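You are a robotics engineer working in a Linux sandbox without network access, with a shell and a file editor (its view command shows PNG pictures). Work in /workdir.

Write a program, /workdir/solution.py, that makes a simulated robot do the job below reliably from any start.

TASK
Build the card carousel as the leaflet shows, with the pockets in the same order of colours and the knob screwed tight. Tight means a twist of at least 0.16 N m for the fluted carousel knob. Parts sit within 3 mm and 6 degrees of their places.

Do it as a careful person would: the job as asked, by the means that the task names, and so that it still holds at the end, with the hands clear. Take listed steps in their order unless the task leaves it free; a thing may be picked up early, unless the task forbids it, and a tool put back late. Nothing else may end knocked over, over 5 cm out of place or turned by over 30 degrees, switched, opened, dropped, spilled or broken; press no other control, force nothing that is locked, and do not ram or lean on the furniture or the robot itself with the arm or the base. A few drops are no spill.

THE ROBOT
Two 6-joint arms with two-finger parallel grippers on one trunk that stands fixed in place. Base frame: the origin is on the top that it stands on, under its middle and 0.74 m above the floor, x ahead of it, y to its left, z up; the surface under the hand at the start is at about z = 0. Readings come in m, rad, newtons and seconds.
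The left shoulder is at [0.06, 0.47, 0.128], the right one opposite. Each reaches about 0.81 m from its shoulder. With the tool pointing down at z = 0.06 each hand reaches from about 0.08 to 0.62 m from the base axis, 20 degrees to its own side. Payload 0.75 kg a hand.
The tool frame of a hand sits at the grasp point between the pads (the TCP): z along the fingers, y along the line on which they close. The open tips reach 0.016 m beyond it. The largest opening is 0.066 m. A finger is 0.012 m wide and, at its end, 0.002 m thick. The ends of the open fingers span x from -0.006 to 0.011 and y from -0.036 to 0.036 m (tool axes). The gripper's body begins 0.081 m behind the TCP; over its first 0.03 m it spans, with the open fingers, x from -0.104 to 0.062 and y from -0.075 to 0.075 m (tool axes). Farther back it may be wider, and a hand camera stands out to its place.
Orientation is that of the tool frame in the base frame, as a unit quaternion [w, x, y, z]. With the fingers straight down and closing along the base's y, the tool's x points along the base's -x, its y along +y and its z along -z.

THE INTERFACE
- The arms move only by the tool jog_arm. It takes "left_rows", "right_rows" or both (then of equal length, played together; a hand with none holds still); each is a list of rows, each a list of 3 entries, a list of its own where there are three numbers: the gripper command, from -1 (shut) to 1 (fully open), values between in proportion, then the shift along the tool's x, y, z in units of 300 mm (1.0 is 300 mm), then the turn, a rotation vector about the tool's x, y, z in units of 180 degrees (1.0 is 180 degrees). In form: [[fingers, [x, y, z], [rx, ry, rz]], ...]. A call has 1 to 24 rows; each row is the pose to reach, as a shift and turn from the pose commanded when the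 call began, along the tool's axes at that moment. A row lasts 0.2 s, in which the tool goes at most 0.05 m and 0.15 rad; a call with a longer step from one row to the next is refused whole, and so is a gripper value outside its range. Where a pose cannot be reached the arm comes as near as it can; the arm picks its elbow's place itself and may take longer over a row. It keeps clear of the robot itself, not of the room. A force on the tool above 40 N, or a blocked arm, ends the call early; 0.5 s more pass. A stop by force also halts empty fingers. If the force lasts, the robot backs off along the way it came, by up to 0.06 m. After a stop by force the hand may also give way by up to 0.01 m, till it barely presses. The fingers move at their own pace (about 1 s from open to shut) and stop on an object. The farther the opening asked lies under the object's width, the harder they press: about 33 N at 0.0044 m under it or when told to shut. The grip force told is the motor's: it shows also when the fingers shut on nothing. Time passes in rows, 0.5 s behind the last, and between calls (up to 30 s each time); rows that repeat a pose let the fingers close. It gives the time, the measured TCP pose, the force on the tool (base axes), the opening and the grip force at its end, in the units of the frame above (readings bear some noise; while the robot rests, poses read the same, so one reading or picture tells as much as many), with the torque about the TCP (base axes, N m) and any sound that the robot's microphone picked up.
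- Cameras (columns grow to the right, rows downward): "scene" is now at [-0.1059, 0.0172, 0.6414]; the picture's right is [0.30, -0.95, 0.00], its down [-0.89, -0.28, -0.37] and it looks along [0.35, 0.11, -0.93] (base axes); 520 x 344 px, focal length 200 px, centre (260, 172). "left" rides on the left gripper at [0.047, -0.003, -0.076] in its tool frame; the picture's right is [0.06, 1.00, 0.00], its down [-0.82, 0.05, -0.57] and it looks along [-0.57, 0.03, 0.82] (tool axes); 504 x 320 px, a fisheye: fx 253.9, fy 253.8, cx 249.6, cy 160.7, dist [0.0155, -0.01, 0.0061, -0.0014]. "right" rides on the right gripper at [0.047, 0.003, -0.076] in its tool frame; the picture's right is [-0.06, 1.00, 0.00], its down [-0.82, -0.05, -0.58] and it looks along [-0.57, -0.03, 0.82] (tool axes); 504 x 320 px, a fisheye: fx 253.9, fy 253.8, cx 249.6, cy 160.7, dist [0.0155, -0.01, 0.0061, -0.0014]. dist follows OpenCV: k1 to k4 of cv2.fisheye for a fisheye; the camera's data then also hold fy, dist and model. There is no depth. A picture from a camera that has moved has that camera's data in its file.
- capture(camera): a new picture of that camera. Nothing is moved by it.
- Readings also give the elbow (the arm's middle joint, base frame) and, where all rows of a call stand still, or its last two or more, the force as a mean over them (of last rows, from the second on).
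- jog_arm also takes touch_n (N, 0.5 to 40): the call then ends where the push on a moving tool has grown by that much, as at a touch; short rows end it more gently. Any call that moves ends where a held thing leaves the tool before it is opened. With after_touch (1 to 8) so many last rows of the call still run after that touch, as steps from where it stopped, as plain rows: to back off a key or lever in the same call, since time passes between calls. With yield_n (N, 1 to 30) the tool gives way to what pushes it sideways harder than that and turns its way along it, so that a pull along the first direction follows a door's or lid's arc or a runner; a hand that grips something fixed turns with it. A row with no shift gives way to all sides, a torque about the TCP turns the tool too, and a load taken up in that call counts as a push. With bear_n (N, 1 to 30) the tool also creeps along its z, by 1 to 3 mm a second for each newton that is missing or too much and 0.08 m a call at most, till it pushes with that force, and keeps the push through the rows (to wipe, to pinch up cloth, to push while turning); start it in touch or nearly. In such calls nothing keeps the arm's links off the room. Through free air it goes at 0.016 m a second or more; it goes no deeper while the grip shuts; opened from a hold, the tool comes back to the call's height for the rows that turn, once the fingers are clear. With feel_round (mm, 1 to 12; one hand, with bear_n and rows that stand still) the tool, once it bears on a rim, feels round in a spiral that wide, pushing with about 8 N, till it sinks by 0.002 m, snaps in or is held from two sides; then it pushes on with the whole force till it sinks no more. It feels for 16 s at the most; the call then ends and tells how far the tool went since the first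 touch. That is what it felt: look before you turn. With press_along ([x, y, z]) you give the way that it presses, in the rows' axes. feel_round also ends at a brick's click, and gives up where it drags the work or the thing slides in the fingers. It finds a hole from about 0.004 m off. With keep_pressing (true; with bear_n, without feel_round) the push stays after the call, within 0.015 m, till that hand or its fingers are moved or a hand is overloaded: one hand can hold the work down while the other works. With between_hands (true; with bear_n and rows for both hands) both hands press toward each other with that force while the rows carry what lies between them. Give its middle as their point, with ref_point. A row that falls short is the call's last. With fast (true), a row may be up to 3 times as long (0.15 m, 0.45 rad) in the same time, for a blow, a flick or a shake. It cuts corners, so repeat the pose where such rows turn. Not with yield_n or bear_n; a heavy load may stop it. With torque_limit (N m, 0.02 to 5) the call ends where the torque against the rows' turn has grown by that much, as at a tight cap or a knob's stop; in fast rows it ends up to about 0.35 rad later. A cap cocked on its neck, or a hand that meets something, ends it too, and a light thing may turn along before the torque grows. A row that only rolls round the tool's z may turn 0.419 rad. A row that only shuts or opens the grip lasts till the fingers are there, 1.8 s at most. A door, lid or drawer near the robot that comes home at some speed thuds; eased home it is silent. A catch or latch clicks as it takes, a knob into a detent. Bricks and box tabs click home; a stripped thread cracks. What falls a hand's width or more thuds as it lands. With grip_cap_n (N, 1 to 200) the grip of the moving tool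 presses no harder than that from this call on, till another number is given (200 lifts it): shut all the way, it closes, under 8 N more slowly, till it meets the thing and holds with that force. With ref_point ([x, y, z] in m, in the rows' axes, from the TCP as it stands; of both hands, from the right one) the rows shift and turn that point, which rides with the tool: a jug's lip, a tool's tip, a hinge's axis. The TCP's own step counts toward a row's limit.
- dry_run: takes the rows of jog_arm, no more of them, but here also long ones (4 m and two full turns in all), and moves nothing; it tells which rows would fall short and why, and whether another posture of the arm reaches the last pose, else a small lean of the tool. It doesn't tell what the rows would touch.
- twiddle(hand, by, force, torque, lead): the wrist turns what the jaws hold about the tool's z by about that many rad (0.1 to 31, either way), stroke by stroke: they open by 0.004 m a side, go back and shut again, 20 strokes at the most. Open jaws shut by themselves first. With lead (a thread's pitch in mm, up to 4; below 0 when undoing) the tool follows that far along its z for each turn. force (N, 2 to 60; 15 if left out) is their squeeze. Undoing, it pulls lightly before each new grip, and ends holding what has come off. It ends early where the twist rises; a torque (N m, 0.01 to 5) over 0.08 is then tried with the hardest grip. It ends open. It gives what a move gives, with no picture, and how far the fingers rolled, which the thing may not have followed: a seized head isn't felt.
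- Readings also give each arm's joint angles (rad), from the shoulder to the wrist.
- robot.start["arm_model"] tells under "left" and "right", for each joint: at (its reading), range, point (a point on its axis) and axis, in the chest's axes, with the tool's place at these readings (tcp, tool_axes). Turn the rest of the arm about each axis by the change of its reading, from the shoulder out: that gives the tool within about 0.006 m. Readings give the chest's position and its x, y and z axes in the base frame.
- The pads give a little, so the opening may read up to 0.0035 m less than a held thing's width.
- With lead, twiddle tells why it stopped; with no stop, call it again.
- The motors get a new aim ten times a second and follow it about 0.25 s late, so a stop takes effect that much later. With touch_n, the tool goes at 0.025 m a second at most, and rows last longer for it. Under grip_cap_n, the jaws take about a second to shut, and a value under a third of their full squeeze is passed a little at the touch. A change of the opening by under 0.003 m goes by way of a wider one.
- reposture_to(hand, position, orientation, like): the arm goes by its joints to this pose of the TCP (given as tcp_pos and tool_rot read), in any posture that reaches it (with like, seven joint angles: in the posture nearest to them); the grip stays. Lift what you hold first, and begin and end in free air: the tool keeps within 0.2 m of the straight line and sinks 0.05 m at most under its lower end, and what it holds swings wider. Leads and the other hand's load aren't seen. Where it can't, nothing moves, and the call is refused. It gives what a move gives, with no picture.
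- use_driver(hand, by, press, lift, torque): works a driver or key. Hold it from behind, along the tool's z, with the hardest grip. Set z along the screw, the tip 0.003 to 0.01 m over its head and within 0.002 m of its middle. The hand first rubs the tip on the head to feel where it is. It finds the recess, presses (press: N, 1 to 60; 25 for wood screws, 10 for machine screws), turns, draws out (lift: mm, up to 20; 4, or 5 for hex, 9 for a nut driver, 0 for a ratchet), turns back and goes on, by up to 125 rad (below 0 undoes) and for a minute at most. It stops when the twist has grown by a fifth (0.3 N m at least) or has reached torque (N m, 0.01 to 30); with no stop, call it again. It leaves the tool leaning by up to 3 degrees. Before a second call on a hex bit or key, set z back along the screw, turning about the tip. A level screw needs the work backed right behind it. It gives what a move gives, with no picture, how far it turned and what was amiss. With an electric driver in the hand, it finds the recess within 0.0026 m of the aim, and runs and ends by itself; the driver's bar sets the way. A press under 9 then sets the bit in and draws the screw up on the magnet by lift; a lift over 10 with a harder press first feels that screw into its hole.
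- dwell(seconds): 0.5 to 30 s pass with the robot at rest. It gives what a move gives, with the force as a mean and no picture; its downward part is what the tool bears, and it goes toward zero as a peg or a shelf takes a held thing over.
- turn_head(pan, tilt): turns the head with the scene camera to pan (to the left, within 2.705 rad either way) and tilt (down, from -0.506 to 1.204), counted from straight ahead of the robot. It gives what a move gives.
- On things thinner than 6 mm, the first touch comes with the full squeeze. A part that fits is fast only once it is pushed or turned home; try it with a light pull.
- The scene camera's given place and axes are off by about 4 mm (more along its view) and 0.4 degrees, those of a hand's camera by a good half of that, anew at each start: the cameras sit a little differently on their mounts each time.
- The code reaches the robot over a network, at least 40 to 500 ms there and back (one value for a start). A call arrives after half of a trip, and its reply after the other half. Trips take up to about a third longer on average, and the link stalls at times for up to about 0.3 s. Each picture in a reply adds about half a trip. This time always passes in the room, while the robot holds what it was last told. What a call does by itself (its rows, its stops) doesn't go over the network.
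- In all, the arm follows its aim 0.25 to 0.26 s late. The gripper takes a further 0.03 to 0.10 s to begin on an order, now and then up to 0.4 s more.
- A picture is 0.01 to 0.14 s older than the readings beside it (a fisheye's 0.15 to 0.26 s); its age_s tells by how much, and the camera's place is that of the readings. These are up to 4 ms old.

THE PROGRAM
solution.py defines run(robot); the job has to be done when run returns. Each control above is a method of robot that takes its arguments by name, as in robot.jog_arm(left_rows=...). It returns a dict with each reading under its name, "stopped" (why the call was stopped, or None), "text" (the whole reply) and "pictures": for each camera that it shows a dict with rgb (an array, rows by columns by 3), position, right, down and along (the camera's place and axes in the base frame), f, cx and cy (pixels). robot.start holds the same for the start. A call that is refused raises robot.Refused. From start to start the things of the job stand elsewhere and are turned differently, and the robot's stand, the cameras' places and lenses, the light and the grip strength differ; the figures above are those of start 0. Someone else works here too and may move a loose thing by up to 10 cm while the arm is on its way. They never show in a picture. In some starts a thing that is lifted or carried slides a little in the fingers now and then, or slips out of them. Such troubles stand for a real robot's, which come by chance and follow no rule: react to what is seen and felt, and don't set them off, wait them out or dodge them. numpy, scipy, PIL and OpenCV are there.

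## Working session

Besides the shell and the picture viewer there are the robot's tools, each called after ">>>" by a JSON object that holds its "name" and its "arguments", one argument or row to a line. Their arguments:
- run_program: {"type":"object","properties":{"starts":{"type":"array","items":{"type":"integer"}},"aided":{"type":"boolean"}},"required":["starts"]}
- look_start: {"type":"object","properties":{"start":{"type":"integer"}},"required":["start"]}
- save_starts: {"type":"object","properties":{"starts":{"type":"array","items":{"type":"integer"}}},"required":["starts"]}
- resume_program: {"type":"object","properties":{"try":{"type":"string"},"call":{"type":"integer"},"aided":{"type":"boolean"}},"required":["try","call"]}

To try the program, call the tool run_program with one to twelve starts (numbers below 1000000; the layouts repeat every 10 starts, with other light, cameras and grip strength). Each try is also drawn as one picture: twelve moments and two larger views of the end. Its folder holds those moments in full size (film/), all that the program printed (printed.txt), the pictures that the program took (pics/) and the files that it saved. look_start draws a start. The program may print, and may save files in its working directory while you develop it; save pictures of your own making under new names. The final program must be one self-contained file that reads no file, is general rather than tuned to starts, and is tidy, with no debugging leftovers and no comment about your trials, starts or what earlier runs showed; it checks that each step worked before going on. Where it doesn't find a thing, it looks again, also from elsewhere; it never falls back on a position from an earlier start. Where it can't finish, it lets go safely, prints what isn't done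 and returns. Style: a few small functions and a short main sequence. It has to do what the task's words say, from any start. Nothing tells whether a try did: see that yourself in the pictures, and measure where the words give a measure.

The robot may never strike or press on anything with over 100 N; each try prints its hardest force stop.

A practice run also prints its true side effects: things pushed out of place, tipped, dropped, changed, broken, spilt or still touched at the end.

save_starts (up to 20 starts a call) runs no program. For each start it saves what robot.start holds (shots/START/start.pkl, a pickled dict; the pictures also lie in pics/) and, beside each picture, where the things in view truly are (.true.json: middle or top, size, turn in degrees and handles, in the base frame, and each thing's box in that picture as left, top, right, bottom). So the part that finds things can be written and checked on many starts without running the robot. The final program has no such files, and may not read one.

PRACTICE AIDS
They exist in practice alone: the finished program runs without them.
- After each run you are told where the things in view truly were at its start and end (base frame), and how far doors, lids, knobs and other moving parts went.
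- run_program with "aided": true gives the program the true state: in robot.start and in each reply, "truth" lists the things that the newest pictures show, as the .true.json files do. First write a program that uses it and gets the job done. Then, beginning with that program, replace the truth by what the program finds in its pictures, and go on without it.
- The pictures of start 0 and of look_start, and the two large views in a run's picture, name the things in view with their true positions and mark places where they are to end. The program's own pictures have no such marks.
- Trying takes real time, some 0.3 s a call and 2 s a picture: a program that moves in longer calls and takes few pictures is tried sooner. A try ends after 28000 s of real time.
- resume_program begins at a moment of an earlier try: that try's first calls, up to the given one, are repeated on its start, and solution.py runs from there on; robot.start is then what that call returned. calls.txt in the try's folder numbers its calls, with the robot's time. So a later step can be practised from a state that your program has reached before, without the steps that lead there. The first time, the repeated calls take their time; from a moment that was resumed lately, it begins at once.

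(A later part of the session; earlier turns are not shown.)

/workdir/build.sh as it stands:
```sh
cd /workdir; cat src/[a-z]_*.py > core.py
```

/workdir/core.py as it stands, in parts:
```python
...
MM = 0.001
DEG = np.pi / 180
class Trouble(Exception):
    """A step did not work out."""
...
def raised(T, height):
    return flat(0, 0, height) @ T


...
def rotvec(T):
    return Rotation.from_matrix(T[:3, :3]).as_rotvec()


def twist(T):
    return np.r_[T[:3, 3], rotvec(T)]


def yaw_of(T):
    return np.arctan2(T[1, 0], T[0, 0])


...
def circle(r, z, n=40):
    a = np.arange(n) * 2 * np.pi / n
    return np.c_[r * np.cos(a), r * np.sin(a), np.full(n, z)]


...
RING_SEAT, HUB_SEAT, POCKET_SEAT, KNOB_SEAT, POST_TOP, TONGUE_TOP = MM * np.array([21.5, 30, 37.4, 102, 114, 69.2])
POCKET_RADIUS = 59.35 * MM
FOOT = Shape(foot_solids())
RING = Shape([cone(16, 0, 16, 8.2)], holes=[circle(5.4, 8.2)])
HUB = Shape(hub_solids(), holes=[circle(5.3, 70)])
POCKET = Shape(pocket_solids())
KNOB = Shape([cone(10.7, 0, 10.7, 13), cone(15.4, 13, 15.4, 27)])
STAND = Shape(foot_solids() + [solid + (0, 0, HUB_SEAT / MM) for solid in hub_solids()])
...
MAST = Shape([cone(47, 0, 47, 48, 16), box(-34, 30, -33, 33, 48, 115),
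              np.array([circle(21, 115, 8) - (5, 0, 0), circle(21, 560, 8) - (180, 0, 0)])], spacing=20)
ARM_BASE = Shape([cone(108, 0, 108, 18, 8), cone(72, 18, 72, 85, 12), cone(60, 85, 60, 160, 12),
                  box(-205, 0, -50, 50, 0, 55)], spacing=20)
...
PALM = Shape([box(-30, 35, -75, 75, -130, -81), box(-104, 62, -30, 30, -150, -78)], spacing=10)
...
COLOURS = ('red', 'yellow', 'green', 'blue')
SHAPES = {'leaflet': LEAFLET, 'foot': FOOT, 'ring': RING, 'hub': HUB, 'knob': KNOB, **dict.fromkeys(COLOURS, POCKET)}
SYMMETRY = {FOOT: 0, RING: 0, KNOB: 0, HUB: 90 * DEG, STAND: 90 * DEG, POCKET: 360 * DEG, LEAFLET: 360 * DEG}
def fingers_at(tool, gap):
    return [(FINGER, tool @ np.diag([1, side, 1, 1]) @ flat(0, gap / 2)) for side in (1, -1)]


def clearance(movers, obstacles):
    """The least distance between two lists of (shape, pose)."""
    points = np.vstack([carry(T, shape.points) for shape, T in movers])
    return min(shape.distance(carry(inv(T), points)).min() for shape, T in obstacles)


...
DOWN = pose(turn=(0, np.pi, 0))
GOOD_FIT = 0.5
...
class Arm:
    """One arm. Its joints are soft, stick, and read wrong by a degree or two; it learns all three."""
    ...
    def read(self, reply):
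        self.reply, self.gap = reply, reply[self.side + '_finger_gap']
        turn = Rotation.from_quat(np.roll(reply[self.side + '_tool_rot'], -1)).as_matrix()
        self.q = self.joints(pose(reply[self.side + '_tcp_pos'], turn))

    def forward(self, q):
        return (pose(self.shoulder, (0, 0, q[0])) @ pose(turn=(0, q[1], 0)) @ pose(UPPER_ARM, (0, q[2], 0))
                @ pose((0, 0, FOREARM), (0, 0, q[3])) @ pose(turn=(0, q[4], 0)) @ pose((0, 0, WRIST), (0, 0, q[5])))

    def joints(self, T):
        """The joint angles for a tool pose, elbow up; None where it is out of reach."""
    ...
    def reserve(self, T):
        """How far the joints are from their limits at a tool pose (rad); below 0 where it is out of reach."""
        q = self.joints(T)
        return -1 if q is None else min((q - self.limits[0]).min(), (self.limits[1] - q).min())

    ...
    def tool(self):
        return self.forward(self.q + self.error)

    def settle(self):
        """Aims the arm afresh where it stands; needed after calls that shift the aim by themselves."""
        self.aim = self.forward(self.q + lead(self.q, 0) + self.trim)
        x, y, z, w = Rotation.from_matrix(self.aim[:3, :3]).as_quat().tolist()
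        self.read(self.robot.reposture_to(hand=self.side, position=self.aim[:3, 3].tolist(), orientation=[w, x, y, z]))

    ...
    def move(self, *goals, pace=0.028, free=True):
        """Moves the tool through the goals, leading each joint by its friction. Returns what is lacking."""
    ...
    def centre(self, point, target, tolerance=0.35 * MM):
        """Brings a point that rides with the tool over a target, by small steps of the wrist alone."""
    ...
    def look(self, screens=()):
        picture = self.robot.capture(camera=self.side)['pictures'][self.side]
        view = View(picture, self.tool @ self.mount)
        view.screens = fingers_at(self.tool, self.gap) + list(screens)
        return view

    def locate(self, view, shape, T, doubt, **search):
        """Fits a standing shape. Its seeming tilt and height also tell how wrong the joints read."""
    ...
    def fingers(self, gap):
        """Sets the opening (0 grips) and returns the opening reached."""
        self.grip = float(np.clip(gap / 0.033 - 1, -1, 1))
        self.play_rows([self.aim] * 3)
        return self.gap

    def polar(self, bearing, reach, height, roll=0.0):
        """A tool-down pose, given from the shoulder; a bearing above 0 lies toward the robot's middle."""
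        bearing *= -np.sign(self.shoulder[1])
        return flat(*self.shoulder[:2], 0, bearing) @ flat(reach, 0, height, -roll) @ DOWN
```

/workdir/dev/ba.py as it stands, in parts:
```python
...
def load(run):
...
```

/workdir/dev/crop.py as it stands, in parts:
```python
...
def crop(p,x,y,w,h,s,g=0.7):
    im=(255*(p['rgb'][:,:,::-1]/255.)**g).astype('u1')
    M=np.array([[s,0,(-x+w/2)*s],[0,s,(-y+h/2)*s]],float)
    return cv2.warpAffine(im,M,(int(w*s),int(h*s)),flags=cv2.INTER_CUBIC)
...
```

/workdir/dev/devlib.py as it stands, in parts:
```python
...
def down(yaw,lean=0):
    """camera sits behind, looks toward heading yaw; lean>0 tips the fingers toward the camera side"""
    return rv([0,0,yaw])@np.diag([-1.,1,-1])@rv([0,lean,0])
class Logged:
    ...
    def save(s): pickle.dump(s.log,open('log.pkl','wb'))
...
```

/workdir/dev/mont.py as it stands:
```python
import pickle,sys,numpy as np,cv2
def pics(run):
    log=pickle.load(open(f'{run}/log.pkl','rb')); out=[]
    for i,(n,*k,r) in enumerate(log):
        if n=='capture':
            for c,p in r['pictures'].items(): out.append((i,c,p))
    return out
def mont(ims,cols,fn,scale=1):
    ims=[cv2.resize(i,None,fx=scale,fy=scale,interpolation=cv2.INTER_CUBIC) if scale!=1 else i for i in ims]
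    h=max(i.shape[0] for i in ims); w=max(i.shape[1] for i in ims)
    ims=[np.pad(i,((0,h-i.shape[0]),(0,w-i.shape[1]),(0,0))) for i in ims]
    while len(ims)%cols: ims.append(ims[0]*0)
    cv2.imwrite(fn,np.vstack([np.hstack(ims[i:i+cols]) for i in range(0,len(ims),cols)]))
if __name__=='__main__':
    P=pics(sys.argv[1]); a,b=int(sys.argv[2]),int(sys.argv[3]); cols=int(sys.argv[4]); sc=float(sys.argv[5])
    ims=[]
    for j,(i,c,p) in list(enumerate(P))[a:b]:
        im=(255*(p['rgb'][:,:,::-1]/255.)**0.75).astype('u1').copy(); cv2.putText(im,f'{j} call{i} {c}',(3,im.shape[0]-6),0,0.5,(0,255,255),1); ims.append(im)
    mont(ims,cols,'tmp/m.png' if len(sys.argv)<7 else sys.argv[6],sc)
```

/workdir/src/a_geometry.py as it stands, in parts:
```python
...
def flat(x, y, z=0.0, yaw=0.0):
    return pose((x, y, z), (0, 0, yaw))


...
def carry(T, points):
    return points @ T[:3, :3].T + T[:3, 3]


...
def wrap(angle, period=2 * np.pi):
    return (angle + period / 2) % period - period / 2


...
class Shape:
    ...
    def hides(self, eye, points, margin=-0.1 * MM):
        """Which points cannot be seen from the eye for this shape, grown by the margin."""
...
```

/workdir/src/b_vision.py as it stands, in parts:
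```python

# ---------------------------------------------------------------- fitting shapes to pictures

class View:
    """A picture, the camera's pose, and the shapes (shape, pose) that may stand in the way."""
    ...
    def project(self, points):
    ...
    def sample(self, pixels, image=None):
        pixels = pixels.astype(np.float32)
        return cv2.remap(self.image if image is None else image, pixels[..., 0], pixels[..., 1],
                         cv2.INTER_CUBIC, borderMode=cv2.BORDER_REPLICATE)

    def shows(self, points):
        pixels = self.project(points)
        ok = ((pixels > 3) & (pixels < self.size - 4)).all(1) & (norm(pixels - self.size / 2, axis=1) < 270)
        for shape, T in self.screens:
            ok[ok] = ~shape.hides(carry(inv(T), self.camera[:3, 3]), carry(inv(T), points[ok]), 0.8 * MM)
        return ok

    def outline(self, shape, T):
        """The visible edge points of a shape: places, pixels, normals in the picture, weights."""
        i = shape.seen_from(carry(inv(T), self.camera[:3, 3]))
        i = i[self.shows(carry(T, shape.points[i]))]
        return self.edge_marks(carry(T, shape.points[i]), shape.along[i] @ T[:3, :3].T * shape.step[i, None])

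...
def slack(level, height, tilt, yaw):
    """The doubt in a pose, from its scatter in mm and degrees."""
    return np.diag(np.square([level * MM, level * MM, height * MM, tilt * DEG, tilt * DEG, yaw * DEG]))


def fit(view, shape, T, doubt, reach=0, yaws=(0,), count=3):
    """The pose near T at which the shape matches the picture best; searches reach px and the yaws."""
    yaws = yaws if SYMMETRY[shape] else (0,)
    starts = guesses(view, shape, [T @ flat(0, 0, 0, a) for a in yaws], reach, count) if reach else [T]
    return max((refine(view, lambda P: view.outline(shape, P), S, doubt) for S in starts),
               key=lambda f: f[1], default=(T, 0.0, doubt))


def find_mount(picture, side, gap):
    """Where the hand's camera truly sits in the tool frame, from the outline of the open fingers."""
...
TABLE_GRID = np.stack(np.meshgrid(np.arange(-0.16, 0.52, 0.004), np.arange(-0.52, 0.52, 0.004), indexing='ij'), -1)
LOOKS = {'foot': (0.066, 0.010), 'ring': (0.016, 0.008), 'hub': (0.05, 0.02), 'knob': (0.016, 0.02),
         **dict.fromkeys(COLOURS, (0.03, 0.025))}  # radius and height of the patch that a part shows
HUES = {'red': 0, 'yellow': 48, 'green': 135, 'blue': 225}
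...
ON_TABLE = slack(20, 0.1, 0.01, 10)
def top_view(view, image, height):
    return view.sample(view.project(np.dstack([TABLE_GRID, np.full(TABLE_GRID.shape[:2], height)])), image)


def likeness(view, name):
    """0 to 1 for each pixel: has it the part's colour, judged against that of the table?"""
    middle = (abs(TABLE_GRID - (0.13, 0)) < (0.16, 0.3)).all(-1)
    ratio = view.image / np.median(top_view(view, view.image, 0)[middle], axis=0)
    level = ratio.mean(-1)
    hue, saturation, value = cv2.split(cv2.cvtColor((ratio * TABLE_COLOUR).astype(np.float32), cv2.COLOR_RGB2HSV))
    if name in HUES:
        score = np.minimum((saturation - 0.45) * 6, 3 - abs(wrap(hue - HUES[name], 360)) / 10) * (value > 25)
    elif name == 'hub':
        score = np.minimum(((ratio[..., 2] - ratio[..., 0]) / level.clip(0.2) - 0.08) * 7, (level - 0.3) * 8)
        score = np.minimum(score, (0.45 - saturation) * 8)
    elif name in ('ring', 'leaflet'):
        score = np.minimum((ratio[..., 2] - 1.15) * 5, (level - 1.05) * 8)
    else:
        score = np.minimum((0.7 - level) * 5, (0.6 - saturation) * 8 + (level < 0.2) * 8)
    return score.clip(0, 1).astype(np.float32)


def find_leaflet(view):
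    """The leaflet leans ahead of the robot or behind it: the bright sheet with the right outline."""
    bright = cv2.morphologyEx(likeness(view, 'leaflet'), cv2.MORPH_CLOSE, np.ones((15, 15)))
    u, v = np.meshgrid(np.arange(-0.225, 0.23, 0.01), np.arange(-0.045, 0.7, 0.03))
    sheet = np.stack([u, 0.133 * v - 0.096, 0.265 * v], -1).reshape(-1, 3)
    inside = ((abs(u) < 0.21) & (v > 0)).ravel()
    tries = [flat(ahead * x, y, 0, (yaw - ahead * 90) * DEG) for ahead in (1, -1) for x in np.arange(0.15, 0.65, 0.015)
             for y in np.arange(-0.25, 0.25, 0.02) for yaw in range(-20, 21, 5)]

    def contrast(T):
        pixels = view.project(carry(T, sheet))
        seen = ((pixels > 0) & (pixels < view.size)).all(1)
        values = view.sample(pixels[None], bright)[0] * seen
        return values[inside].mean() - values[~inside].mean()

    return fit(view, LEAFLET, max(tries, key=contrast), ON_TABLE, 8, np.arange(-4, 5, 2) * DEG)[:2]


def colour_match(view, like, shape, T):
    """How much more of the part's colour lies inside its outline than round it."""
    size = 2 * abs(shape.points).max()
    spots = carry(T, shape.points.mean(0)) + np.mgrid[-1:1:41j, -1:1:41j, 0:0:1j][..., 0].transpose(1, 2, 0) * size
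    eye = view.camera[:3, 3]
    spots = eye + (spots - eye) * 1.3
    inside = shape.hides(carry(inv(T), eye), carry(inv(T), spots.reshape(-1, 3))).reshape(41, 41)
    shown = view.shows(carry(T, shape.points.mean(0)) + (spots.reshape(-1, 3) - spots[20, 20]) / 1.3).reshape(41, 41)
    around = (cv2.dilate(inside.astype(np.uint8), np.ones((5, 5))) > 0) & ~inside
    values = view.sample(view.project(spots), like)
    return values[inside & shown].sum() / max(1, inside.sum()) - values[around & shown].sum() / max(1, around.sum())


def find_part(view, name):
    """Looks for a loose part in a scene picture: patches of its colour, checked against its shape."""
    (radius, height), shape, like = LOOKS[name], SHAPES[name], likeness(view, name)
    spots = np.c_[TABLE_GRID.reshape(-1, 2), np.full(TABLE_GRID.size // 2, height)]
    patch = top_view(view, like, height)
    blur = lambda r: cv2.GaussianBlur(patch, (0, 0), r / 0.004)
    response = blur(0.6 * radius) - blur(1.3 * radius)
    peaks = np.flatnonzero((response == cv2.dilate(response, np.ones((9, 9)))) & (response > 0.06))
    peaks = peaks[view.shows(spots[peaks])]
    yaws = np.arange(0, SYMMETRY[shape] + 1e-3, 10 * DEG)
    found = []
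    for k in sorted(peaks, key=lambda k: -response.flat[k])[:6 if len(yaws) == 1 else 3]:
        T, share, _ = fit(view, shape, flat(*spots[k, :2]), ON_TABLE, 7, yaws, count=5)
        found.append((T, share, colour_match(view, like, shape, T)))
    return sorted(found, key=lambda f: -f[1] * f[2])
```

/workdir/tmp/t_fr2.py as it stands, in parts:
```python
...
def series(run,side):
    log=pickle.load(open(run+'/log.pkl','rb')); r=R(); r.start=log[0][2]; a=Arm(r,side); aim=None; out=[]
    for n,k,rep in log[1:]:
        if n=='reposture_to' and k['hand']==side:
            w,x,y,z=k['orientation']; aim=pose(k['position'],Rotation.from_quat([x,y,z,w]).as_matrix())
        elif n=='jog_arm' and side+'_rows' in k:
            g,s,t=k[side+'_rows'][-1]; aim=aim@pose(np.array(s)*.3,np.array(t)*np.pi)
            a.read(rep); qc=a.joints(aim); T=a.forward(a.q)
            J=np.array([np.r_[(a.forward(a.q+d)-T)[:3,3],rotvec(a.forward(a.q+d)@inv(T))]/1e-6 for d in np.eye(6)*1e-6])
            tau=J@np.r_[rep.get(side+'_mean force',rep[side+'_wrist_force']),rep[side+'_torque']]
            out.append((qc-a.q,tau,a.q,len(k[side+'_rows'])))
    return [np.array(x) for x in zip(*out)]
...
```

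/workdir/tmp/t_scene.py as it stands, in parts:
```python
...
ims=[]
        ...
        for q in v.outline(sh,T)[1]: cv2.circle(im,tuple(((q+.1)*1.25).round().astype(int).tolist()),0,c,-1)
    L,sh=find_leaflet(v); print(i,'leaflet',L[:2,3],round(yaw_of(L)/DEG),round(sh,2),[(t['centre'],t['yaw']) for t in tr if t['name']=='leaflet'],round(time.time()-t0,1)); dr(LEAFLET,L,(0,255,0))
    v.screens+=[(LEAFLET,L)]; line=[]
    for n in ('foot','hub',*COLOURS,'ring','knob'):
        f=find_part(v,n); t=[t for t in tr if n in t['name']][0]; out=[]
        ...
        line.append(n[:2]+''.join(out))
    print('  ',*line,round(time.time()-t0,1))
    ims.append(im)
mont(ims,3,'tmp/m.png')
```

View /workdir/tmp/m.png

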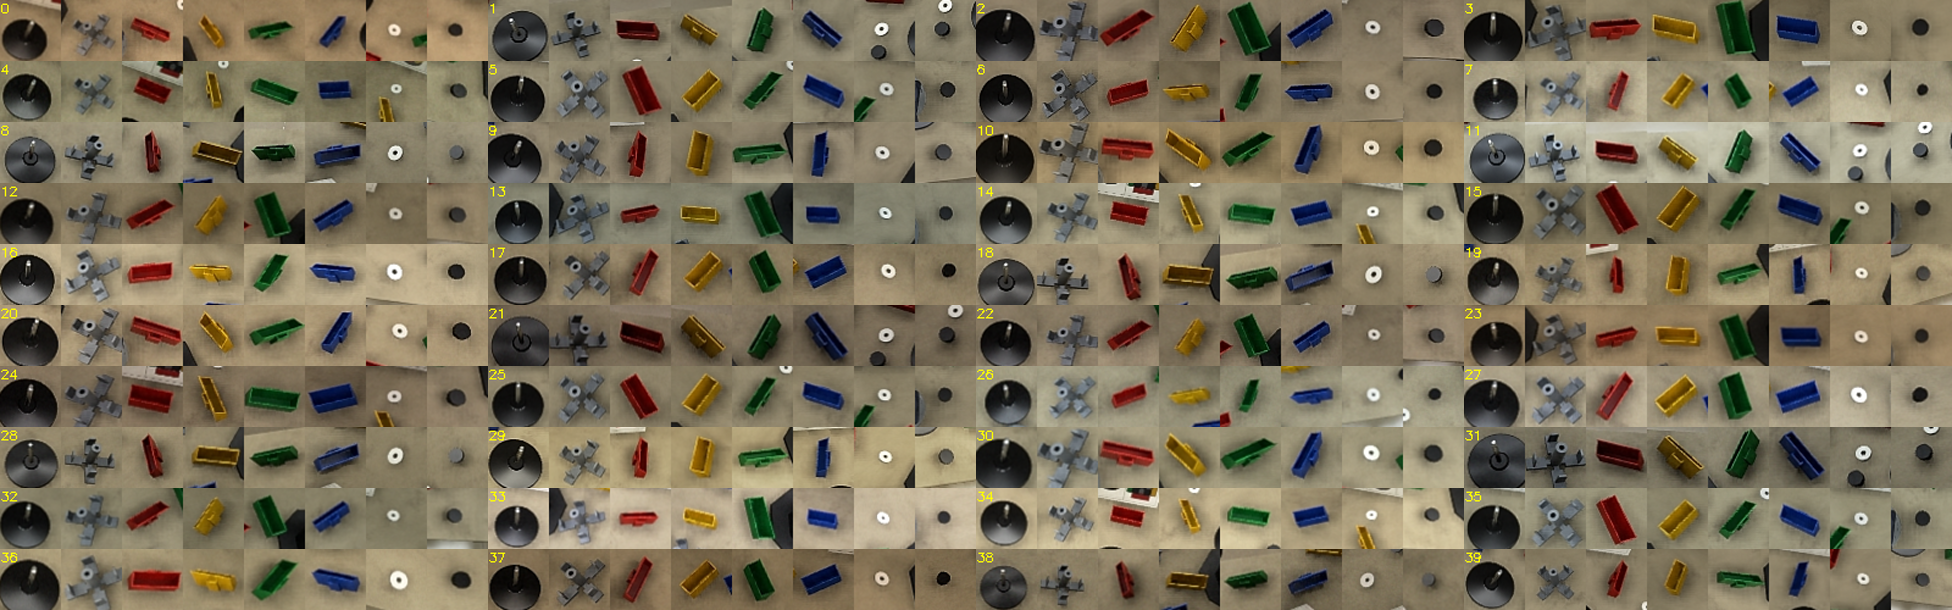

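```bash
cd /workdir && python3 - <<'E'
s=open('src/b_vision.py').read()
a=s.index("    if name in HUES:"); b=s.index("    return score.clip(0, 1)")
s=s[:a]+'''    cool = (ratio[..., 2] - ratio[..., 0]) / level.clip(0.2)
    if name in HUES:
        vivid = (saturation - (0.2 if name in ('green', 'blue') else 0.45)) * 6
        score = np.minimum(vivid, 3 - abs(wrap(hue - HUES[name], 360)) / 10) * (value > 15)
    elif name in ('ring', 'leaflet'):
        score = np.minimum((ratio[..., 2] - 1.15) * 5, (level - 1.05) * 8)
    else:
        score = np.minimum(np.maximum((0.7 - level) * 5, (cool - 0.08) * 7), (0.55 - saturation) * 8 + (level < 0.2) * 8)
        score = np.minimum(score, (1.1 - level) * 8)
'''+s[b:]
a=s.index('def colour_match'); 
s=s[:a]+'''def colour_match(view, like, shape, T):
    """How much more of the part's colour lies inside its outline than round it."""
    eye, middle = view.camera[:3, 3], carry(T, shape.points.mean(0))
    across = np.mgrid[-1:1:41j, -1:1:41j].reshape(2, -1).T @ view.camera[:3, :2].T
    spots = middle + 1.6 * abs(shape.points).max() * across
    inside = shape.hides(carry(inv(T), eye), carry(inv(T), 2 * spots - eye))
    around = (cv2.dilate(inside.reshape(41, 41).astype(np.uint8), np.ones((5, 5))).ravel() > 0) & ~inside
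    values = view.sample(view.project(spots)[None], like)[0] * view.shows(spots)
    return values[inside].mean() - values[around].mean()


def find_part(view, name):
    """Looks for a loose part in a scene picture: patches of its colour, checked against its shape."""
    (radius, height), shape, like = LOOKS[name], SHAPES[name], likeness(view, name)
    spots = np.c_[TABLE_GRID.reshape(-1, 2), np.full(TABLE_GRID.size // 2, height)]
    patch = top_view(view, like, height)
    tinted = np.flatnonzero(patch > 0.05)
    patch.flat[tinted] *= view.shows(spots[tinted], 8 * MM)
    blur = lambda r: cv2.GaussianBlur(patch, (0, 0), r / 0.004)
    response = blur(0.6 * radius) - blur(1.3 * radius)
    peaks = np.flatnonzero((response == cv2.dilate(response, np.ones((9, 9)))) & (response > 0.06))
    yaws = np.arange(0, SYMMETRY[shape] + 1e-3, 10 * DEG)
    found = []
    for k in sorted(peaks, key=lambda k: -response.flat[k])[:6]:
        T, share, _ = fit(view, shape, flat(*spots[k, :2]), ON_TABLE, 7, yaws, count=5)
        found.append((T, share, colour_match(view, like, shape, T)))
        if found[-1][1]*found[-1][2] > 0.6: break
    return sorted(found, key=lambda f: -f[1] * f[2])
'''
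s=s.replace("def shows(self, points):","def shows(self, points, margin=0.8 * MM):").replace("carry(inv(T), points[ok]), 0.8 * MM)","carry(inv(T), points[ok]), margin)")
open('src/b_vision.py','w').write(s)
s=open('tmp/t_scene.py').read()
s=s.replace("('foot','hub',*COLOURS,'ring','knob')","(*COLOURS,'foot','hub','ring','knob')").replace("print(i,'leaflet'","0 and print(i,'leaflet'").replace("print('  ',*line","print(i,*line").replace("mont(ims,3,'tmp/m.png')","mont(ims[:9],3,'tmp/m.png')")
open('tmp/t_scene.py','w').write(s)
E
sh build.sh; export OMP_NUM_THREADS=1 OPENBLAS_NUM_THREADS=1; (python3 tmp/t_scene.py $(seq 0 19) > tmp/o1 &  python3 tmp/t_scene.py $(seq 20 39) > tmp/o2; wait); cat tmp/o1 tmp/o2 | sed 's/ -\?0d//g; s/0\././g'
```

```text
0 re[7 .90 .89] ye[2 -1d .87 .83] gr[8 -1d .78 .63] bl[4 .76 .80] fo[7 .91 .93] hu[3 -1d .87 .81] ri[7 .86 .64](.15) kn[8 .93 .87] 6.5
1 re[8 .91 .94] ye[7 2d .96 .90] gr[8 1d .94 .81] bl[5 .97 .92] fo[6 1.00 .98] hu[7 .90 .84] ri[7 .84 .65](-.00) kn[6 .97 .84] 5.8
2 re[5 1d .86 .92] ye[8 .96 .87] gr[5 .87 .92] bl[6 .97 .95] fo[6 .88 .97] hu[6 .91 .82] ri[6 .84 .66](.12) kn[4 .98 .88] 6.3
3 re[6 .89 .95] ye[7 -1d .91 .86] gr[7 .81 .86] bl[7 -1d .92 .95] fo[7 .91 .95] hu[6 .92 .75] ri[6 .87 .66](.10) kn[6 .85 .89] 5.9
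4 re[6 1d .96 .92] ye[6 1d .94 .81] gr[3 .92 .83] bl[10 -1d .96 .91] fo[4 .95 .96] hu[6 1d .90 .82] ri[8 .88 .68](.11) kn[1 .95 .91] 5.9
5 re[6 .90 .95] ye[3 .91 .88] gr[6 1d .85 .87] bl[4 .95 .95] fo[5 .89 .96] hu[3 .91 .69] ri[6 .84 .64](.45) kn[4 .87 .87] 1.6
6 re[2 1d .87 .94] ye[7 .99 .83] gr[2 .91 .88] bl[6 .91 .93] fo[3 .94 .92] hu[4 .89 .77] ri[1 1.00 .75] kn[1 .91 .88] 8.6
7 re[4 .88 .84] ye[5 1d .87 .90] gr[5 .89 .81] bl[4 2d .92 .92] fo[3 .93 .97] hu[4 .85 .79] ri[5 .89 .62](.31) kn[3 .90 .91] 9.8
8 re[2 .95 .92] ye[6 2d .95 .75] gr[4 1d .93 .69] bl[5 1d .87 .88] fo[2 .98 .96] hu[6 .93 .80] ri[2 1.00 .73] kn[1 .98 .72] 9.1
9 re[7 .83 .94] ye[6 1d .88 .84] gr[7 .93 .81] bl[6 -1d .94 .89] fo[7 .98 .98] hu[6 .89 .84] ri[7 .81 .67](.15) kn[6 .95 .90] 8.3
10 re[8 .92 .93] ye[11 .91 .83] gr[9 .85 .83] bl[11 .90 .95] fo[11 .87 .94] hu[9 .93 .77](.02) ri[10 .88 .69] kn[8 .94 .83] 8.5
11 re[4 -1d .92 .93] ye[1 1d .96 .94] gr[4 .96 .82] bl[0 .98 .92] fo[3 .99 .97] hu[2 .90 .83] ri[4 .82 .67](.05) kn[4 .96 .80] 9.9
12 re[5 1d .85 .88] ye[7 .96 .89] gr[5 1d .79 .84] bl[5 .91 .90] fo[6 .88 .97] hu[6 .88 .77] ri[5 .80 .63](.09) kn[5 .97 .89] 9.8
13 re[1 .88 .92] ye[4 -1d .94 .89] gr[2 1d .87 .91] bl[3 -2d .88 .92] fo[2 .94 .96] hu[3 2d .90 .73] ri[1 .81 .67](.33) kn[1 .90 .90] 7.9
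14 re[3 1d .98 .91] ye[3 1d .93 .83] gr[3 1d .92 .87] bl[4 .96 .94] fo[3 .93 .97] hu[2 .90 .85] ri[4 .86 .64](.10) kn[2 .96 .92] 9.0
15 re[12 .86 .95] ye[12 -2d .91 .89] gr[13 1d .90 .85] bl[12 -1d .94 .93] fo[10 .84 .96] hu[11 -1d .90 .70] ri[14 .84 .63](.12) kn[10 .88 .85] 8.0
16 re[9 .92 .96] ye[15 1d .93 .89] gr[8 .90 .87] bl[12 .93 .91] fo[9 .94 .93] hu[10 .90 .78] ri[7 1.00 .74] kn[6 .93 .90] 8.2
17 re[9 -1d .85 .87] ye[11 2d .95 .85] gr[14 -1d .87 .88] bl[11 .88 .96] fo[11 .89 .95] hu[9 .90 .80] ri[12 .84 .67](.12) kn[11 .90 .88] 8.7
18 re[6 1d .93 .91] ye[5 .88 .88] gr[9 .91 .68] bl[4 1d .84 .79] fo[4 .96 .97] hu[6 1d .90 .83] ri[4 .85 .76] kn[3 1.00 .72] 6.8
19 re[2 1d .80 .94] ye[1 .84 .83] gr[3 .89 .77] bl[2 -1d .93 .85] fo[1 .95 .94] hu[2 1d .86 .84] ri[4 .83 .69](.34) kn[2 1.00 .89] 9.2
20 re[10 .94 .94] ye[13 -1d .94 .84] gr[12 -1d .89 .84] bl[13 .94 .94] fo[13 .87 .94] hu[11 .91 .79] ri[13 .82 .72](.40) kn[10 .93 .87] 5.9
21 re[4 -1d .90 .92] ye[3 -1d .95 .91] gr[6 1d .95 .76] bl[4 .98 .93] fo[4 .97 .97] hu[4 -1d .89 .75] ri[5 .82 .69](.08) kn[5 .99 .75] 6.1
22 re[3 1d .92 .89] ye[4 -1d .94 .89] gr[4 1d .87 .87] bl[3 .97 .91] fo[3 .92 .96] hu[4 .89 .77] ri[4 .82 .66](.20) kn[4 .96 .91] 6.1
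23 re[3 .80 .90] ye[4 -1d .83 .87] gr[3 1d .74 .82] bl[4 .92 .93] fo[4 .88 .96] hu[2 -1d .88 .70] ri[5 .79 .58](.20) kn[3 1.00 .92] 5.9
24 re[6 -1d .92 .93] ye[5 .94 .80] gr[6 .86 .87] bl[5 .96 .95] fo[5 .89 .97] hu[5 1d .92 .82] ri[5 .84 .64](.06) kn[7 .97 .88] 5.9
25 re[2 -1d .83 .95] ye[5 -4d .92 .89] gr[3 .89 .81] bl[5 -1d .89 .93] fo[3 .93 .96] hu[5 -1d .91 .73] ri[3 .82 .65](.18) kn[3 1.00 .90] 6.2
26 re[6 1d .79 .93] ye[5 .90 .89] gr[7 -1d .77 .77] bl[4 .90 .84] fo[3 .89 .92] hu[4 .86 .77] ri[5 1.00 .53](.24) kn[4 .91 .90] 5.9
27 re[5 .70 .87] ye[3 1d .92 .91] gr[5 .82 .86] bl[4 -1d .87 .94] fo[4 .89 .96] hu[5 .90 .83] ri[5 .81 .67](.13) kn[5 .92 .93] 6.3
28 re[6 .92 .93] ye[6 -1d .91 .84] gr[6 .93 .65] bl[5 .89 .85] fo[5 .94 .97] hu[7 .91 .85] ri[4 .92 .73] kn[3 .93 .77] 6.0
29 re[1 .85 .94] ye[2 .87 .87] gr[0 .90 .77] bl[2 -1d .95 .89] fo[1 .97 .98] hu[1 .91 .84] ri[1 .91 .59](.28) kn[1 .95 .86] 7.3
30 re[7 1d .91 .94] ye[13 .93 .82] gr[9 .80 .84] bl[11 .84 .92] fo[10 .82 .96] hu[10 .92 .79](.03) ri[10 .89 .70] kn[7 .93 .91] 8.8
31 re[11 -2d .94 .91] ye[7 -1d .98 .91] gr[12 -1d .94 .82] bl[5 -1d .97 .95] fo[9 .98 .95] hu[7 .91 .81] ri[11 .94 .69] kn[11 .95 .77] 7.6
32 re[11 .90 .91] ye[16 .91 .87] gr[11 .81 .83] bl[12 .96 .91] fo[11 .91 .96] hu[12 .89 .78] ri[12 .83 .63](.12) kn[10 .97 .81] 8.7
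33 re[6 -1d .88 .91] ye[3 -4d .78 .89] gr[6 1d .78 .82] bl[3 .88 .90] fo[4 .93 .97] hu[3 -1d .88 .73] ri[5 .85 .70](.16) kn[6 1.00 .90] 9.2
34 re[10 -1d .99 .91] ye[10 .95 .82] gr[10 1d .90 .82] bl[12 .95 .95] fo[9 .94 .97] hu[10 .88 .83] ri[12 1.00 .64] kn[9 .96 .91] 8.3
35 re[1 .81 .95] ye[4 -4d .89 .89] gr[2 1d .89 .83] bl[2 -1d .89 .95] fo[3 .92 .96] hu[2 -1d .91 .77] ri[2 .82 .69](.27) kn[2 .93 .90] 7.1
36 re[4 .76 .94] ye[2 .95 .91] gr[5 .78 .85] bl[1 .83 .88] fo[2 .85 .94] hu[1 .87 .78] ri[4 1.00 .59](.19) kn[4 .93 .91] 8.3
37 re[8 -1d .84 .87] ye[5 .94 .88] gr[7 -1d .86 .85] bl[6 .91 .94] fo[6 .91 .95] hu[7 .89 .79] ri[7 .80 .66](.29) kn[8 .94 .82] 8.9
38 re[10 .94 .90] ye[9 .92 .84] gr[12 .89 .64] bl[9 1d .83 .80] fo[9 .97 .95] hu[8 .87 .81] ri[11 .99 .70] kn[10 1.00 .72] 8.4
39 re[5 .80 .93] ye[11 .95 .83] gr[3 .94 .78] bl[5 -2d .93 .90] fo[1 .96 .96] hu[4 .87 .81] ri[6 .84 .53](.13) kn[1 .93 .87] 8.4
```

```bash
cd /workdir && python3 - <<'E'
s=open('src/b_vision.py').read()
a=s.index("    found = []\n    for k in sorted(peaks")
s=s[:a]+'''    best, merit = None, 0.3
    for k in sorted(peaks, key=lambda k: -response.flat[k])[:6]:
        T, share, _ = fit(view, shape, flat(*spots[k, :2]), ON_TABLE, 7, yaws, count=5)
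        score = share * colour_match(view, like, shape, T)
        if score > merit:
            best, merit = T, score
        if merit > 0.6:
            break
    return best
'''
s=s.replace("np.arange(-4, 5, 2) * DEG)[:2]\n","np.arange(-4, 5, 2) * DEG)[0]\n")
open('src/b_vision.py','w').write(s)
E
cat > src/d_job.py <<'E'


# ---------------------------------------------------------------- the bench

PARTS = (*COLOURS, 'foot', 'hub', 'ring', 'knob')
# For each shape: height of the fingertips on it, its width there, the opening to approach with (mm).
GRIPS = {FOOT: (62, 10, 34), RING: (3.5, 32, 50), HUB: (50, 23.6, 44), POCKET: (12, 33.9, 50), KNOB: (4, 30.8, 48)}
TRAVEL_HEIGHT, SWING_REACH = 0.21, 0.26


def grasp(shape, yaw):
    """The tool's pose on a part. The pads' middle lies beside the roll axis; the knob has to lie on that axis."""
    return flat(0, 0, (GRIPS[shape][0] + 16.4) * MM, yaw) @ DOWN @ flat(0 if shape is KNOB else -3.6 * MM, 0)


def hand_at(tool, gap):
    return fingers_at(tool, gap) + [(PALM, tool)]


def upright(T, height=0.0):
    return flat(*T[:2, 3], height, yaw_of(T))


class Bench:
    """The two arms and where everything stands."""

    def __init__(self, robot):
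        self.robot, self.places = robot, {}
        self.arms = [Arm(robot, side) for side in ('left', 'right')]
        self.body = [(MAST, np.eye(4))] + [(ARM_BASE, flat(*arm.shoulder[:2])) for arm in self.arms]

    def things(self, *but):
        return self.body + [(SHAPES[name], T) for name, T in self.places.items() if name not in but]

    def travel(self, arm, goal):
        """Up, in toward the arm's own base, round, out and down."""
        start, end = arm.joints(arm.tool), arm.joints(goal)
        if end is None:
            raise Trouble(f'the {arm.side} arm cannot reach {goal[:3, 3].round(3)}')
        high = [raised(T, max(0, TRAVEL_HEIGHT - T[2, 3])) for T in (arm.tool, goal)]
        high = [T if arm.reserve(T) > 0 else raised(T, -0.03) for T in high]
        swing = [arm.polar(q[0], SWING_REACH, T[2, 3], q[5]) for q, T in zip((start, end), high)]
        arm.move(high[0], *(swing if abs(start[0] - end[0]) > 0.2 else ()), high[1], goal)

    def park(self, *arms):
        for arm in arms:
            if norm(arm.tool[:2, 3] - arm.shoulder[:2] - (SWING_REACH, 0)) > 0.03:
                self.travel(arm, arm.polar(0, SWING_REACH, 0.26))

    def survey(self, names):
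        """Finds loose parts with the scene camera."""
        self.park(*self.arms)
        view = View(self.robot.capture(camera='scene')['pictures']['scene'])
        if 'leaflet' not in self.places:
            view.screens = self.body
            self.places['leaflet'] = find_leaflet(view)
        for name in names:
            self.places.pop(name, None)
        for name in names:
            view.screens = self.things()
            found = find_part(view, name)
            if found is None:
                raise Trouble(f'the {name} is not to be seen')
            self.places[name] = upright(found)

    def rating(self, arm, tool, gap, *but):
        """How good a tool pose is: clear of everything first, then easy for the arm."""
        if min(arm.reserve(tool), arm.reserve(raised(tool, 0.06))) < 0.15:
            return -1
        return min(0.025, clearance(hand_at(tool, gap), self.things(*but))) - 0.002 * abs(arm.joints(tool)[5])

    def nearest_arm(self, name):
        return min(self.arms, key=lambda arm: norm(arm.shoulder[:2] - self.places[name][:2, 3]))

    def see(self, arm, view, name, shape, T, rough):
        search = dict(reach=45, yaws=np.arange(-8, 9, 4) * DEG, count=5) if rough else dict(reach=6, count=2)
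        found, share = arm.locate(view, shape, T, slack(15 if rough else 4, 0.3, 0.05, 3), **search)
        if share < GOOD_FIT:
            raise Trouble(f'the {name} is not where it was')
        return found

    def held(self, arm, view, shape, grip, reach=6):
        """The held part's pose in the tool frame."""
        view.screens = fingers_at(arm.tool, arm.gap)
        found, share, _ = fit(view, shape, arm.tool @ grip, slack(2, 2, 3, 2), reach=reach, count=2)
        if share < GOOD_FIT:
            raise Trouble('the part has slipped')
        return inv(arm.tool) @ found

    def pick(self, arm, name):
        shape = SHAPES[name]
        tips, width, opening = np.array(GRIPS[shape]) * MM
        options = [grasp(shape, a * DEG) for a in range(0, 360, 180 if shape is POCKET else 15)]
        G = max(options, key=lambda G: self.rating(arm, self.places[name] @ G, opening, name))
        print(name, arm.side, 'rating', round(self.rating(arm, self.places[name] @ G, opening, name), 4))
        above = shape.points[:, 2].max() - tips
        arm.fingers(opening)
        self.travel(arm, raised(self.places[name] @ G, above + 0.05) @ flat(0.02, 0))
        for i, height in enumerate((above + 0.012, max(0.004, above - 0.02), 0)):
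            seen = self.see(arm, arm.look(self.things(name)), name, shape, self.places[name], i == 0)
            if not SYMMETRY[shape]:
                seen = seen @ flat(0, 0, 0, yaw_of(self.places[name]) - yaw_of(seen))
            self.places[name] = upright(seen)
            arm.move(raised(seen @ G, height))
        miss = arm.move(seen @ G)
        arm.centre(np.zeros(3), (seen @ G)[:3, 3], 0.7 * MM)
        grip = inv(arm.tool) @ seen
        gap = arm.fingers(0)
        print('  miss', miss * 1000, 'gap', gap)
        if not -5 * MM < gap - width < 3 * MM:
            raise Trouble(f'the grip on the {name} failed')
        arm.move(raised(arm.tool, 0.02))
        new = self.held(arm, arm.look(), shape, grip)
        print('  in hand', twist(inv(grip) @ new) * 1000)
        del self.places[name]
        return new

    def insert(self, arm, name, grip, base, offset, entry, steps):
        """base: shape that takes the part; offset: the seat in its frame; entry: height above the seat where they meet."""
        shape, stand = SHAPES[name], self.places['foot']
        turns = range(0, 360, int(SYMMETRY[shape] / DEG + 0.5) or 15)
        offset = max((offset @ flat(0, 0, 0, a * DEG) for a in turns),
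                     key=lambda S: self.rating(arm, raised(stand @ S, entry) @ inv(grip), arm.gap, 'foot', 'hub', 'ring'))
        hole = np.array([0, -11.45 * MM if shape is POCKET else 0, 0])
        self.travel(arm, raised(stand @ offset, entry + 0.055) @ inv(grip))
        for i, height in enumerate(steps):
            view = arm.look()
            grip = self.held(arm, view, shape, grip)
            view.screens += [(shape, arm.tool @ grip)] + self.things('foot', 'hub', 'ring')
            seen = self.see(arm, view, 'foot', base, stand, i == 0)
            if not SYMMETRY[base]:
                seen = seen @ flat(0, 0, 0, yaw_of(stand) - yaw_of(seen))
            stand = self.places['foot'] = upright(seen)
            rel = inv(seen @ offset) @ arm.tool @ grip
            print('  at', (carry(rel, hole) - hole - (0, 0, entry)) * 1000, 'tilt', rotvec(rel) / DEG, 'grip', grip[:3, 3] * 1000, 'foot', stand[:2, 3] * 1000, round(yaw_of(stand) / DEG, 1))
            if height is None:
                break
            miss = arm.move(raised(seen @ offset, entry + height) @ inv(grip), free=height > 0, pace=0.028 if height > 0 else 0.008)
            left = arm.centre(carry(grip, hole), carry(seen @ offset, hole)) if height < 0.01 else 0
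            print('    to', height * 1000, 'miss', miss * 1000, 'left', round(left * 1000, 2), 'F', arm.reply[arm.side + '_wrist_force'])
        return stand @ offset

    def release(self, arm):
        arm.fingers(arm.gap + 0.012)
        arm.move(raised(arm.tool, max(0.03, 0.17 - arm.tool[2, 3])))


def run(robot):
    bench = Bench(robot)
    for arm in bench.arms:
        arm.mount = find_mount(robot.start['pictures'][arm.side], arm.side, arm.gap)[0]
        arm.settle()
    robot.turn_head(pan=0, tilt=1.2)
    bench.survey(PARTS)
    todo = ['ring', 'hub', 'green', 'blue', 'yellow', 'red', 'knob']
    for name in list(todo):
        bench.survey([n for n in PARTS if n in todo or n == 'foot' and name == 'ring'])
        arm = bench.nearest_arm(name)
        grip = bench.pick(arm, name)
        if name == 'ring':
            view = View(robot.capture(camera='scene')['pictures']['scene'])
            seat = bench.insert(arm, name, grip, FOOT, flat(0, 0, RING_SEAT), POST_TOP - RING_SEAT, MM * np.array([20, 3, -4, -9, -16, -25, -60, -90]))
        elif name == 'hub':
            bench.places['foot'] = flat(*bench.places['foot'][:2, 3], 0, 45 * DEG)
            seat = bench.insert(arm, name, grip, FOOT, flat(0, 0, HUB_SEAT), POST_TOP - HUB_SEAT, MM * np.array([20, 3, -4, -9, -16, -25, -50, -82]))
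        elif name == 'knob':
            seat = bench.insert(arm, name, grip, STAND, flat(0, 0, KNOB_SEAT), POST_TOP - KNOB_SEAT, [0.02, 0.003, -0.003, -0.005, None])
            for k in range(3):
                reply = robot.twiddle(hand=arm.side, by=25, force=15, torque=0.2, lead=1.25)
                arm.read(reply)
                print([l for l in reply['text'].split('\n') if not l.startswith(('left_', 'right_', 'chest', 'head'))], arm.tool[:3, 3])
                arm.look()
            arm.grip = 1
            arm.aim = arm.forward(arm.q)
        else:
            k = ['yellow', 'blue', 'green', 'red'].index(name)
            offset = flat(0, 0, POCKET_SEAT, (k - 1) * 90 * DEG) @ flat(0, POCKET_RADIUS)
            seat = bench.insert(arm, name, grip, STAND, offset, TONGUE_TOP - POCKET_SEAT, MM * np.array([20, 3, -4, -12, -22, -31]))
        arm.look()
        bench.release(arm)
        arm.look()
        bench.places[name] = seat
        todo.remove(name)
    bench.park(*bench.arms)
    robot.capture(camera='scene')
E
cat > dev/hooks.py <<'E'
"""dev wrapper: logs calls, records fits with overlays, prints truth errors"""
import sys,pickle,traceback,time,numpy as np,cv2
from devlib import Logged
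def wrap_run(core,robot,entry=None):
    np.set_printoptions(precision=1,suppress=True,linewidth=200)
    robot=Logged(robot); fits=[]; fit0=core.fit
    def fit(view,shape,T,doubt,*a,**k):
        out=fit0(view,shape,T,doubt,*a,**k)
        if 'dist' in view.lens:
            idx=[i for i,(n,kk,r) in enumerate(robot.log) if n=='capture' and any(p is view.lens for p in r['pictures'].values())]
            nm=lambda s:[n for n,v in vars(core).items() if v is s and n.isupper()][0]
            fits.append(dict(call=idx[-1] if idx else 0,shape=nm(shape),prior=T,doubt=doubt,args=(a,k),T=out[0],share=out[1],camera=view.camera,
                 screens=[(nm(s),P) for s,P in view.screens],pixels=view.outline(shape,out[0])[1]))
        return out
    core.fit=fit
    try: (entry or core.run)(robot)
    except Exception: print(traceback.format_exc()[-1500:])
    finally:
        core.fit=fit0; robot.save(); pickle.dump(fits,open('fits.pkl','wb'))
E
cat > dev/show.py <<'E'
"""show.py RUN a b cols scale [crop x0,y0,x1,y1] : pictures a..b (index among pictures) with fit overlays"""
import sys,pickle,numpy as np,cv2; sys.path.insert(0,'/workdir/dev')
from mont import mont,pics
run=sys.argv[1]; P=pics(run); F=pickle.load(open(run+'/fits.pkl','rb'))
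sel=[int(x) for x in sys.argv[2].split(',')] if ',' in sys.argv[2] else range(*map(int,sys.argv[2].split(':')))
cols=int(sys.argv[3]); s=float(sys.argv[4]); crop=[int(x) for x in sys.argv[5].split(',')] if len(sys.argv)>5 else None
ims=[]
for j in sel:
    if j>=len(P): break
    i,c,p=P[j]; im=cv2.resize((255*(p['rgb'][:,:,::-1]/255.)**.75).astype('u1'),None,fx=s,fy=s,interpolation=cv2.INTER_CUBIC); txt=f'{j} c{i}'
    for k,f in enumerate([f for f in F if f['call']==i]):
        if len(sys.argv)<=6:
            for q in f['pixels']: cv2.circle(im,tuple(((q+.5)*s-.5).round().astype(int).tolist()),0,[(0,255,0),(255,0,255),(0,255,255)][k%3],-1)
        txt+=f" {f['shape'][:4]} {f['share']:.2f}"
    if crop and c!='scene': im=np.ascontiguousarray(im[int(crop[1]*s):int(crop[3]*s),int(crop[0]*s):int(crop[2]*s)])
    elif crop: im=cv2.resize(im,(int((crop[2]-crop[0])*s),int((crop[3]-crop[1])*s)))
    cv2.putText(im,txt,(3,im.shape[0]-6),0,0.45,(0,255,255),1); ims.append(im)
mont(ims,cols,'/workdir/tmp/m.png'); print(len(P),'pictures')
E
cat > solution.py <<'E'
import sys; sys.path[:0]=['/workdir/dev','/workdir']
import core,hooks
def run(robot): hooks.wrap_run(core,robot)
E
cp solution.py dev/dev_solution.py
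sed -i 's/    def polar(self, bearing, reach, height, roll=0.0):/    def polar(self, bearing, reach, height, roll=0.0):/; /bearing \*= -np.sign/d; s/"""A tool-down pose, given from the shoulder; a bearing above 0 lies toward the robot.s middle."""/"""A tool-down pose, given from the shoulder."""/' src/c_arm.py; sh build.sh; python3 -c "import core"
```

```text
(no output)
```

>>> {"name": "run_program", "arguments": {
  "starts": [10],
  "aided": true
}}

```text
start 10: the program ran to its end; ended at 155 s after 77 calls; force stops 0; side effects: carousel hub is still touched; picture: runs/009_start10/film.png
truly, at the start (base frame, m): carousel foot middle [0.239, -0.035, 0.057], turned -19.0 degrees; white thrust ring middle [0.168, -0.173, 0.004], turned 40.0 degrees; grey carousel hub middle [0.053, 0.266, 0.035], turned 79.0 degrees; red card pocket middle [0.066, -0.099, 0.025], turned 84.0 degrees; yellow card pocket middle [0.196, 0.356, 0.025], turned -125.0 degrees; blue card pocket middle [0.204, 0.102, 0.025], turned 163.0 degrees; green card pocket middle [0.17, -0.274, 0.025], turned 120.0 degrees; fluted carousel knob middle [0.048, -0.229, 0.014], turned 28.0 degrees; leaflet middle [0.46, 0.045, 0.133], turned -87.0 degrees
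truly, at the end (base frame, m): carousel foot middle [0.239, -0.035, 0.057], turned -19.0 degrees; white thrust ring middle [0.238, -0.035, 0.026], turned 41.0 degrees; grey carousel hub middle [0.054, 0.267, 0.055], turned 78.0 degrees; red card pocket middle [0.066, -0.099, 0.025], turned 84.0 degrees; yellow card pocket middle [0.196, 0.356, 0.025], turned -125.0 degrees; blue card pocket middle [0.204, 0.102, 0.025], turned 163.0 degrees; green card pocket middle [0.17, -0.274, 0.025], turned 120.0 degrees; fluted carousel knob middle [0.048, -0.229, 0.014], turned 28.0 degrees
ring right rating 0.0062
  miss [ 0.4 -0.3 -0.3] gap 0.0286
  in hand [ -0.5   0.   -0.2  -2.3 -18.3   1. ]
  at [ 2.7  0.9 63.7] tilt [-0.7  1.9 -0.4] grip [ 4.3 -0.1 19.7] foot [243.7 -34.3] 0.1
    to 20.0 miss [-0.7 -0.7 -0.2] left 0 F [5.6, 10.7, 5.1]
  at [ 0.6  1.  19.9] tilt [ 0.7 -0.3 -0. ] grip [ 4.2 -0.1 20. ] foot [243.7 -34.5] 0.1
    to 3.0 miss [0.1 0.7 1.1] left 0.3 F [2.0, 3.3, 0.1]
  at [ 0.  -0.   2.2] tilt [ 0.  -0.2 -0.1] grip [ 4.2 -0.1 20. ] foot [243.5 -34.6] 0.1
    to -4.0 miss [0.7 0.2 1.3] left 0.3 F [1.2, 2.7, 0.7]
  at [-0.6  0.1 -4.9] tilt [-0.  -0.1 -0.1] grip [ 4.2 -0.1 20. ] foot [243.7 -34.6] 0.1
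    to -9.000000000000002 miss [ 0.7 -0.2  1.1] left 1.11 F [2.3, 5.3, 0.1]
  at [ 0.  -1.  -9.1] tilt [-1.8  1.4  0.4] grip [ 4.3 -0.1 19.8] foot [243.6 -35. ] 0.1
    to -16.0 miss [-0.   0.3 -0.7] left 0.32 F [-0.9, -1.1, -1.3]
  at [ -0.   -0.  -15.2] tilt [-0.6  0.4  0.4] grip [ 4.4 -0.  19.6] foot [243.4 -35.6] 0.1
    to -25.0 miss [ 0.2  0.  -1.9] left 0.2 F [1.2, 1.6, 1.9]
  at [  0.1   0.1 -23.7] tilt [-0.3 -3.5  0.5] grip [ 4.2 -0.1 20.2] foot [243.3 -36. ] 0.1
    to -60.0 miss [0.8 0.  1. ] left 0.33 F [0.5, 1.2, -1.1]
  at [  0.6   0.6 -60. ] tilt [ 2.5  0.3 -0.2] grip [ 4.1 -0.2 19.9] foot [242.5 -37.5] 0.1
    to -90.0 miss [0.2 0.4 0.1] left 0.31 F [-1.3, -6.4, -2.2]
hub left rating 0.0249
  miss [-0.3  0.4 -0.5] gap 0.0224
  in hand [-0.  -0.1  0.2  2.5  3.6 -5.8]
Traceback (most recent call last):
  File "/workdir/dev/hooks.py", line 16, in wrap_run
    try: (entry or core.run)(robot)
         ~~~~~~~~~~~~~~~~~~~^^^^^^^
  File "/workdir/core.py", line 717, in run
    seat = bench.insert(arm, name, grip, FOOT, flat(0, 0, HUB_SEAT), POST_TOP - HUB_SEAT, MM * np.array([20, 3, -4, -9, -16, -25, -50, -82]))
  File "/workdir/core.py", line 677, in insert
    self.travel(arm, raised(stand @ offset, entry + 0.055) @ inv(grip))
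    ~~~~~~~~~~~^^^^^^^^^^^^^^^^^^^^^^^^^^^^^^^^^^^^^^^^^^^^^^^^^^^^^^^^
  File "/workdir/core.py", line 591, in travel
    raise Trouble(f'the {arm.side} arm cannot reach {goal[:3, 3].round(3)}')
core.Trouble: the left arm cannot reach [ 0.2 -0.   0.2]
```

```bash
cd /workdir && python3 dev/show.py runs/009_start10 2:18 4 1.9 126,0,378,200
```

```text
22 pictures
```

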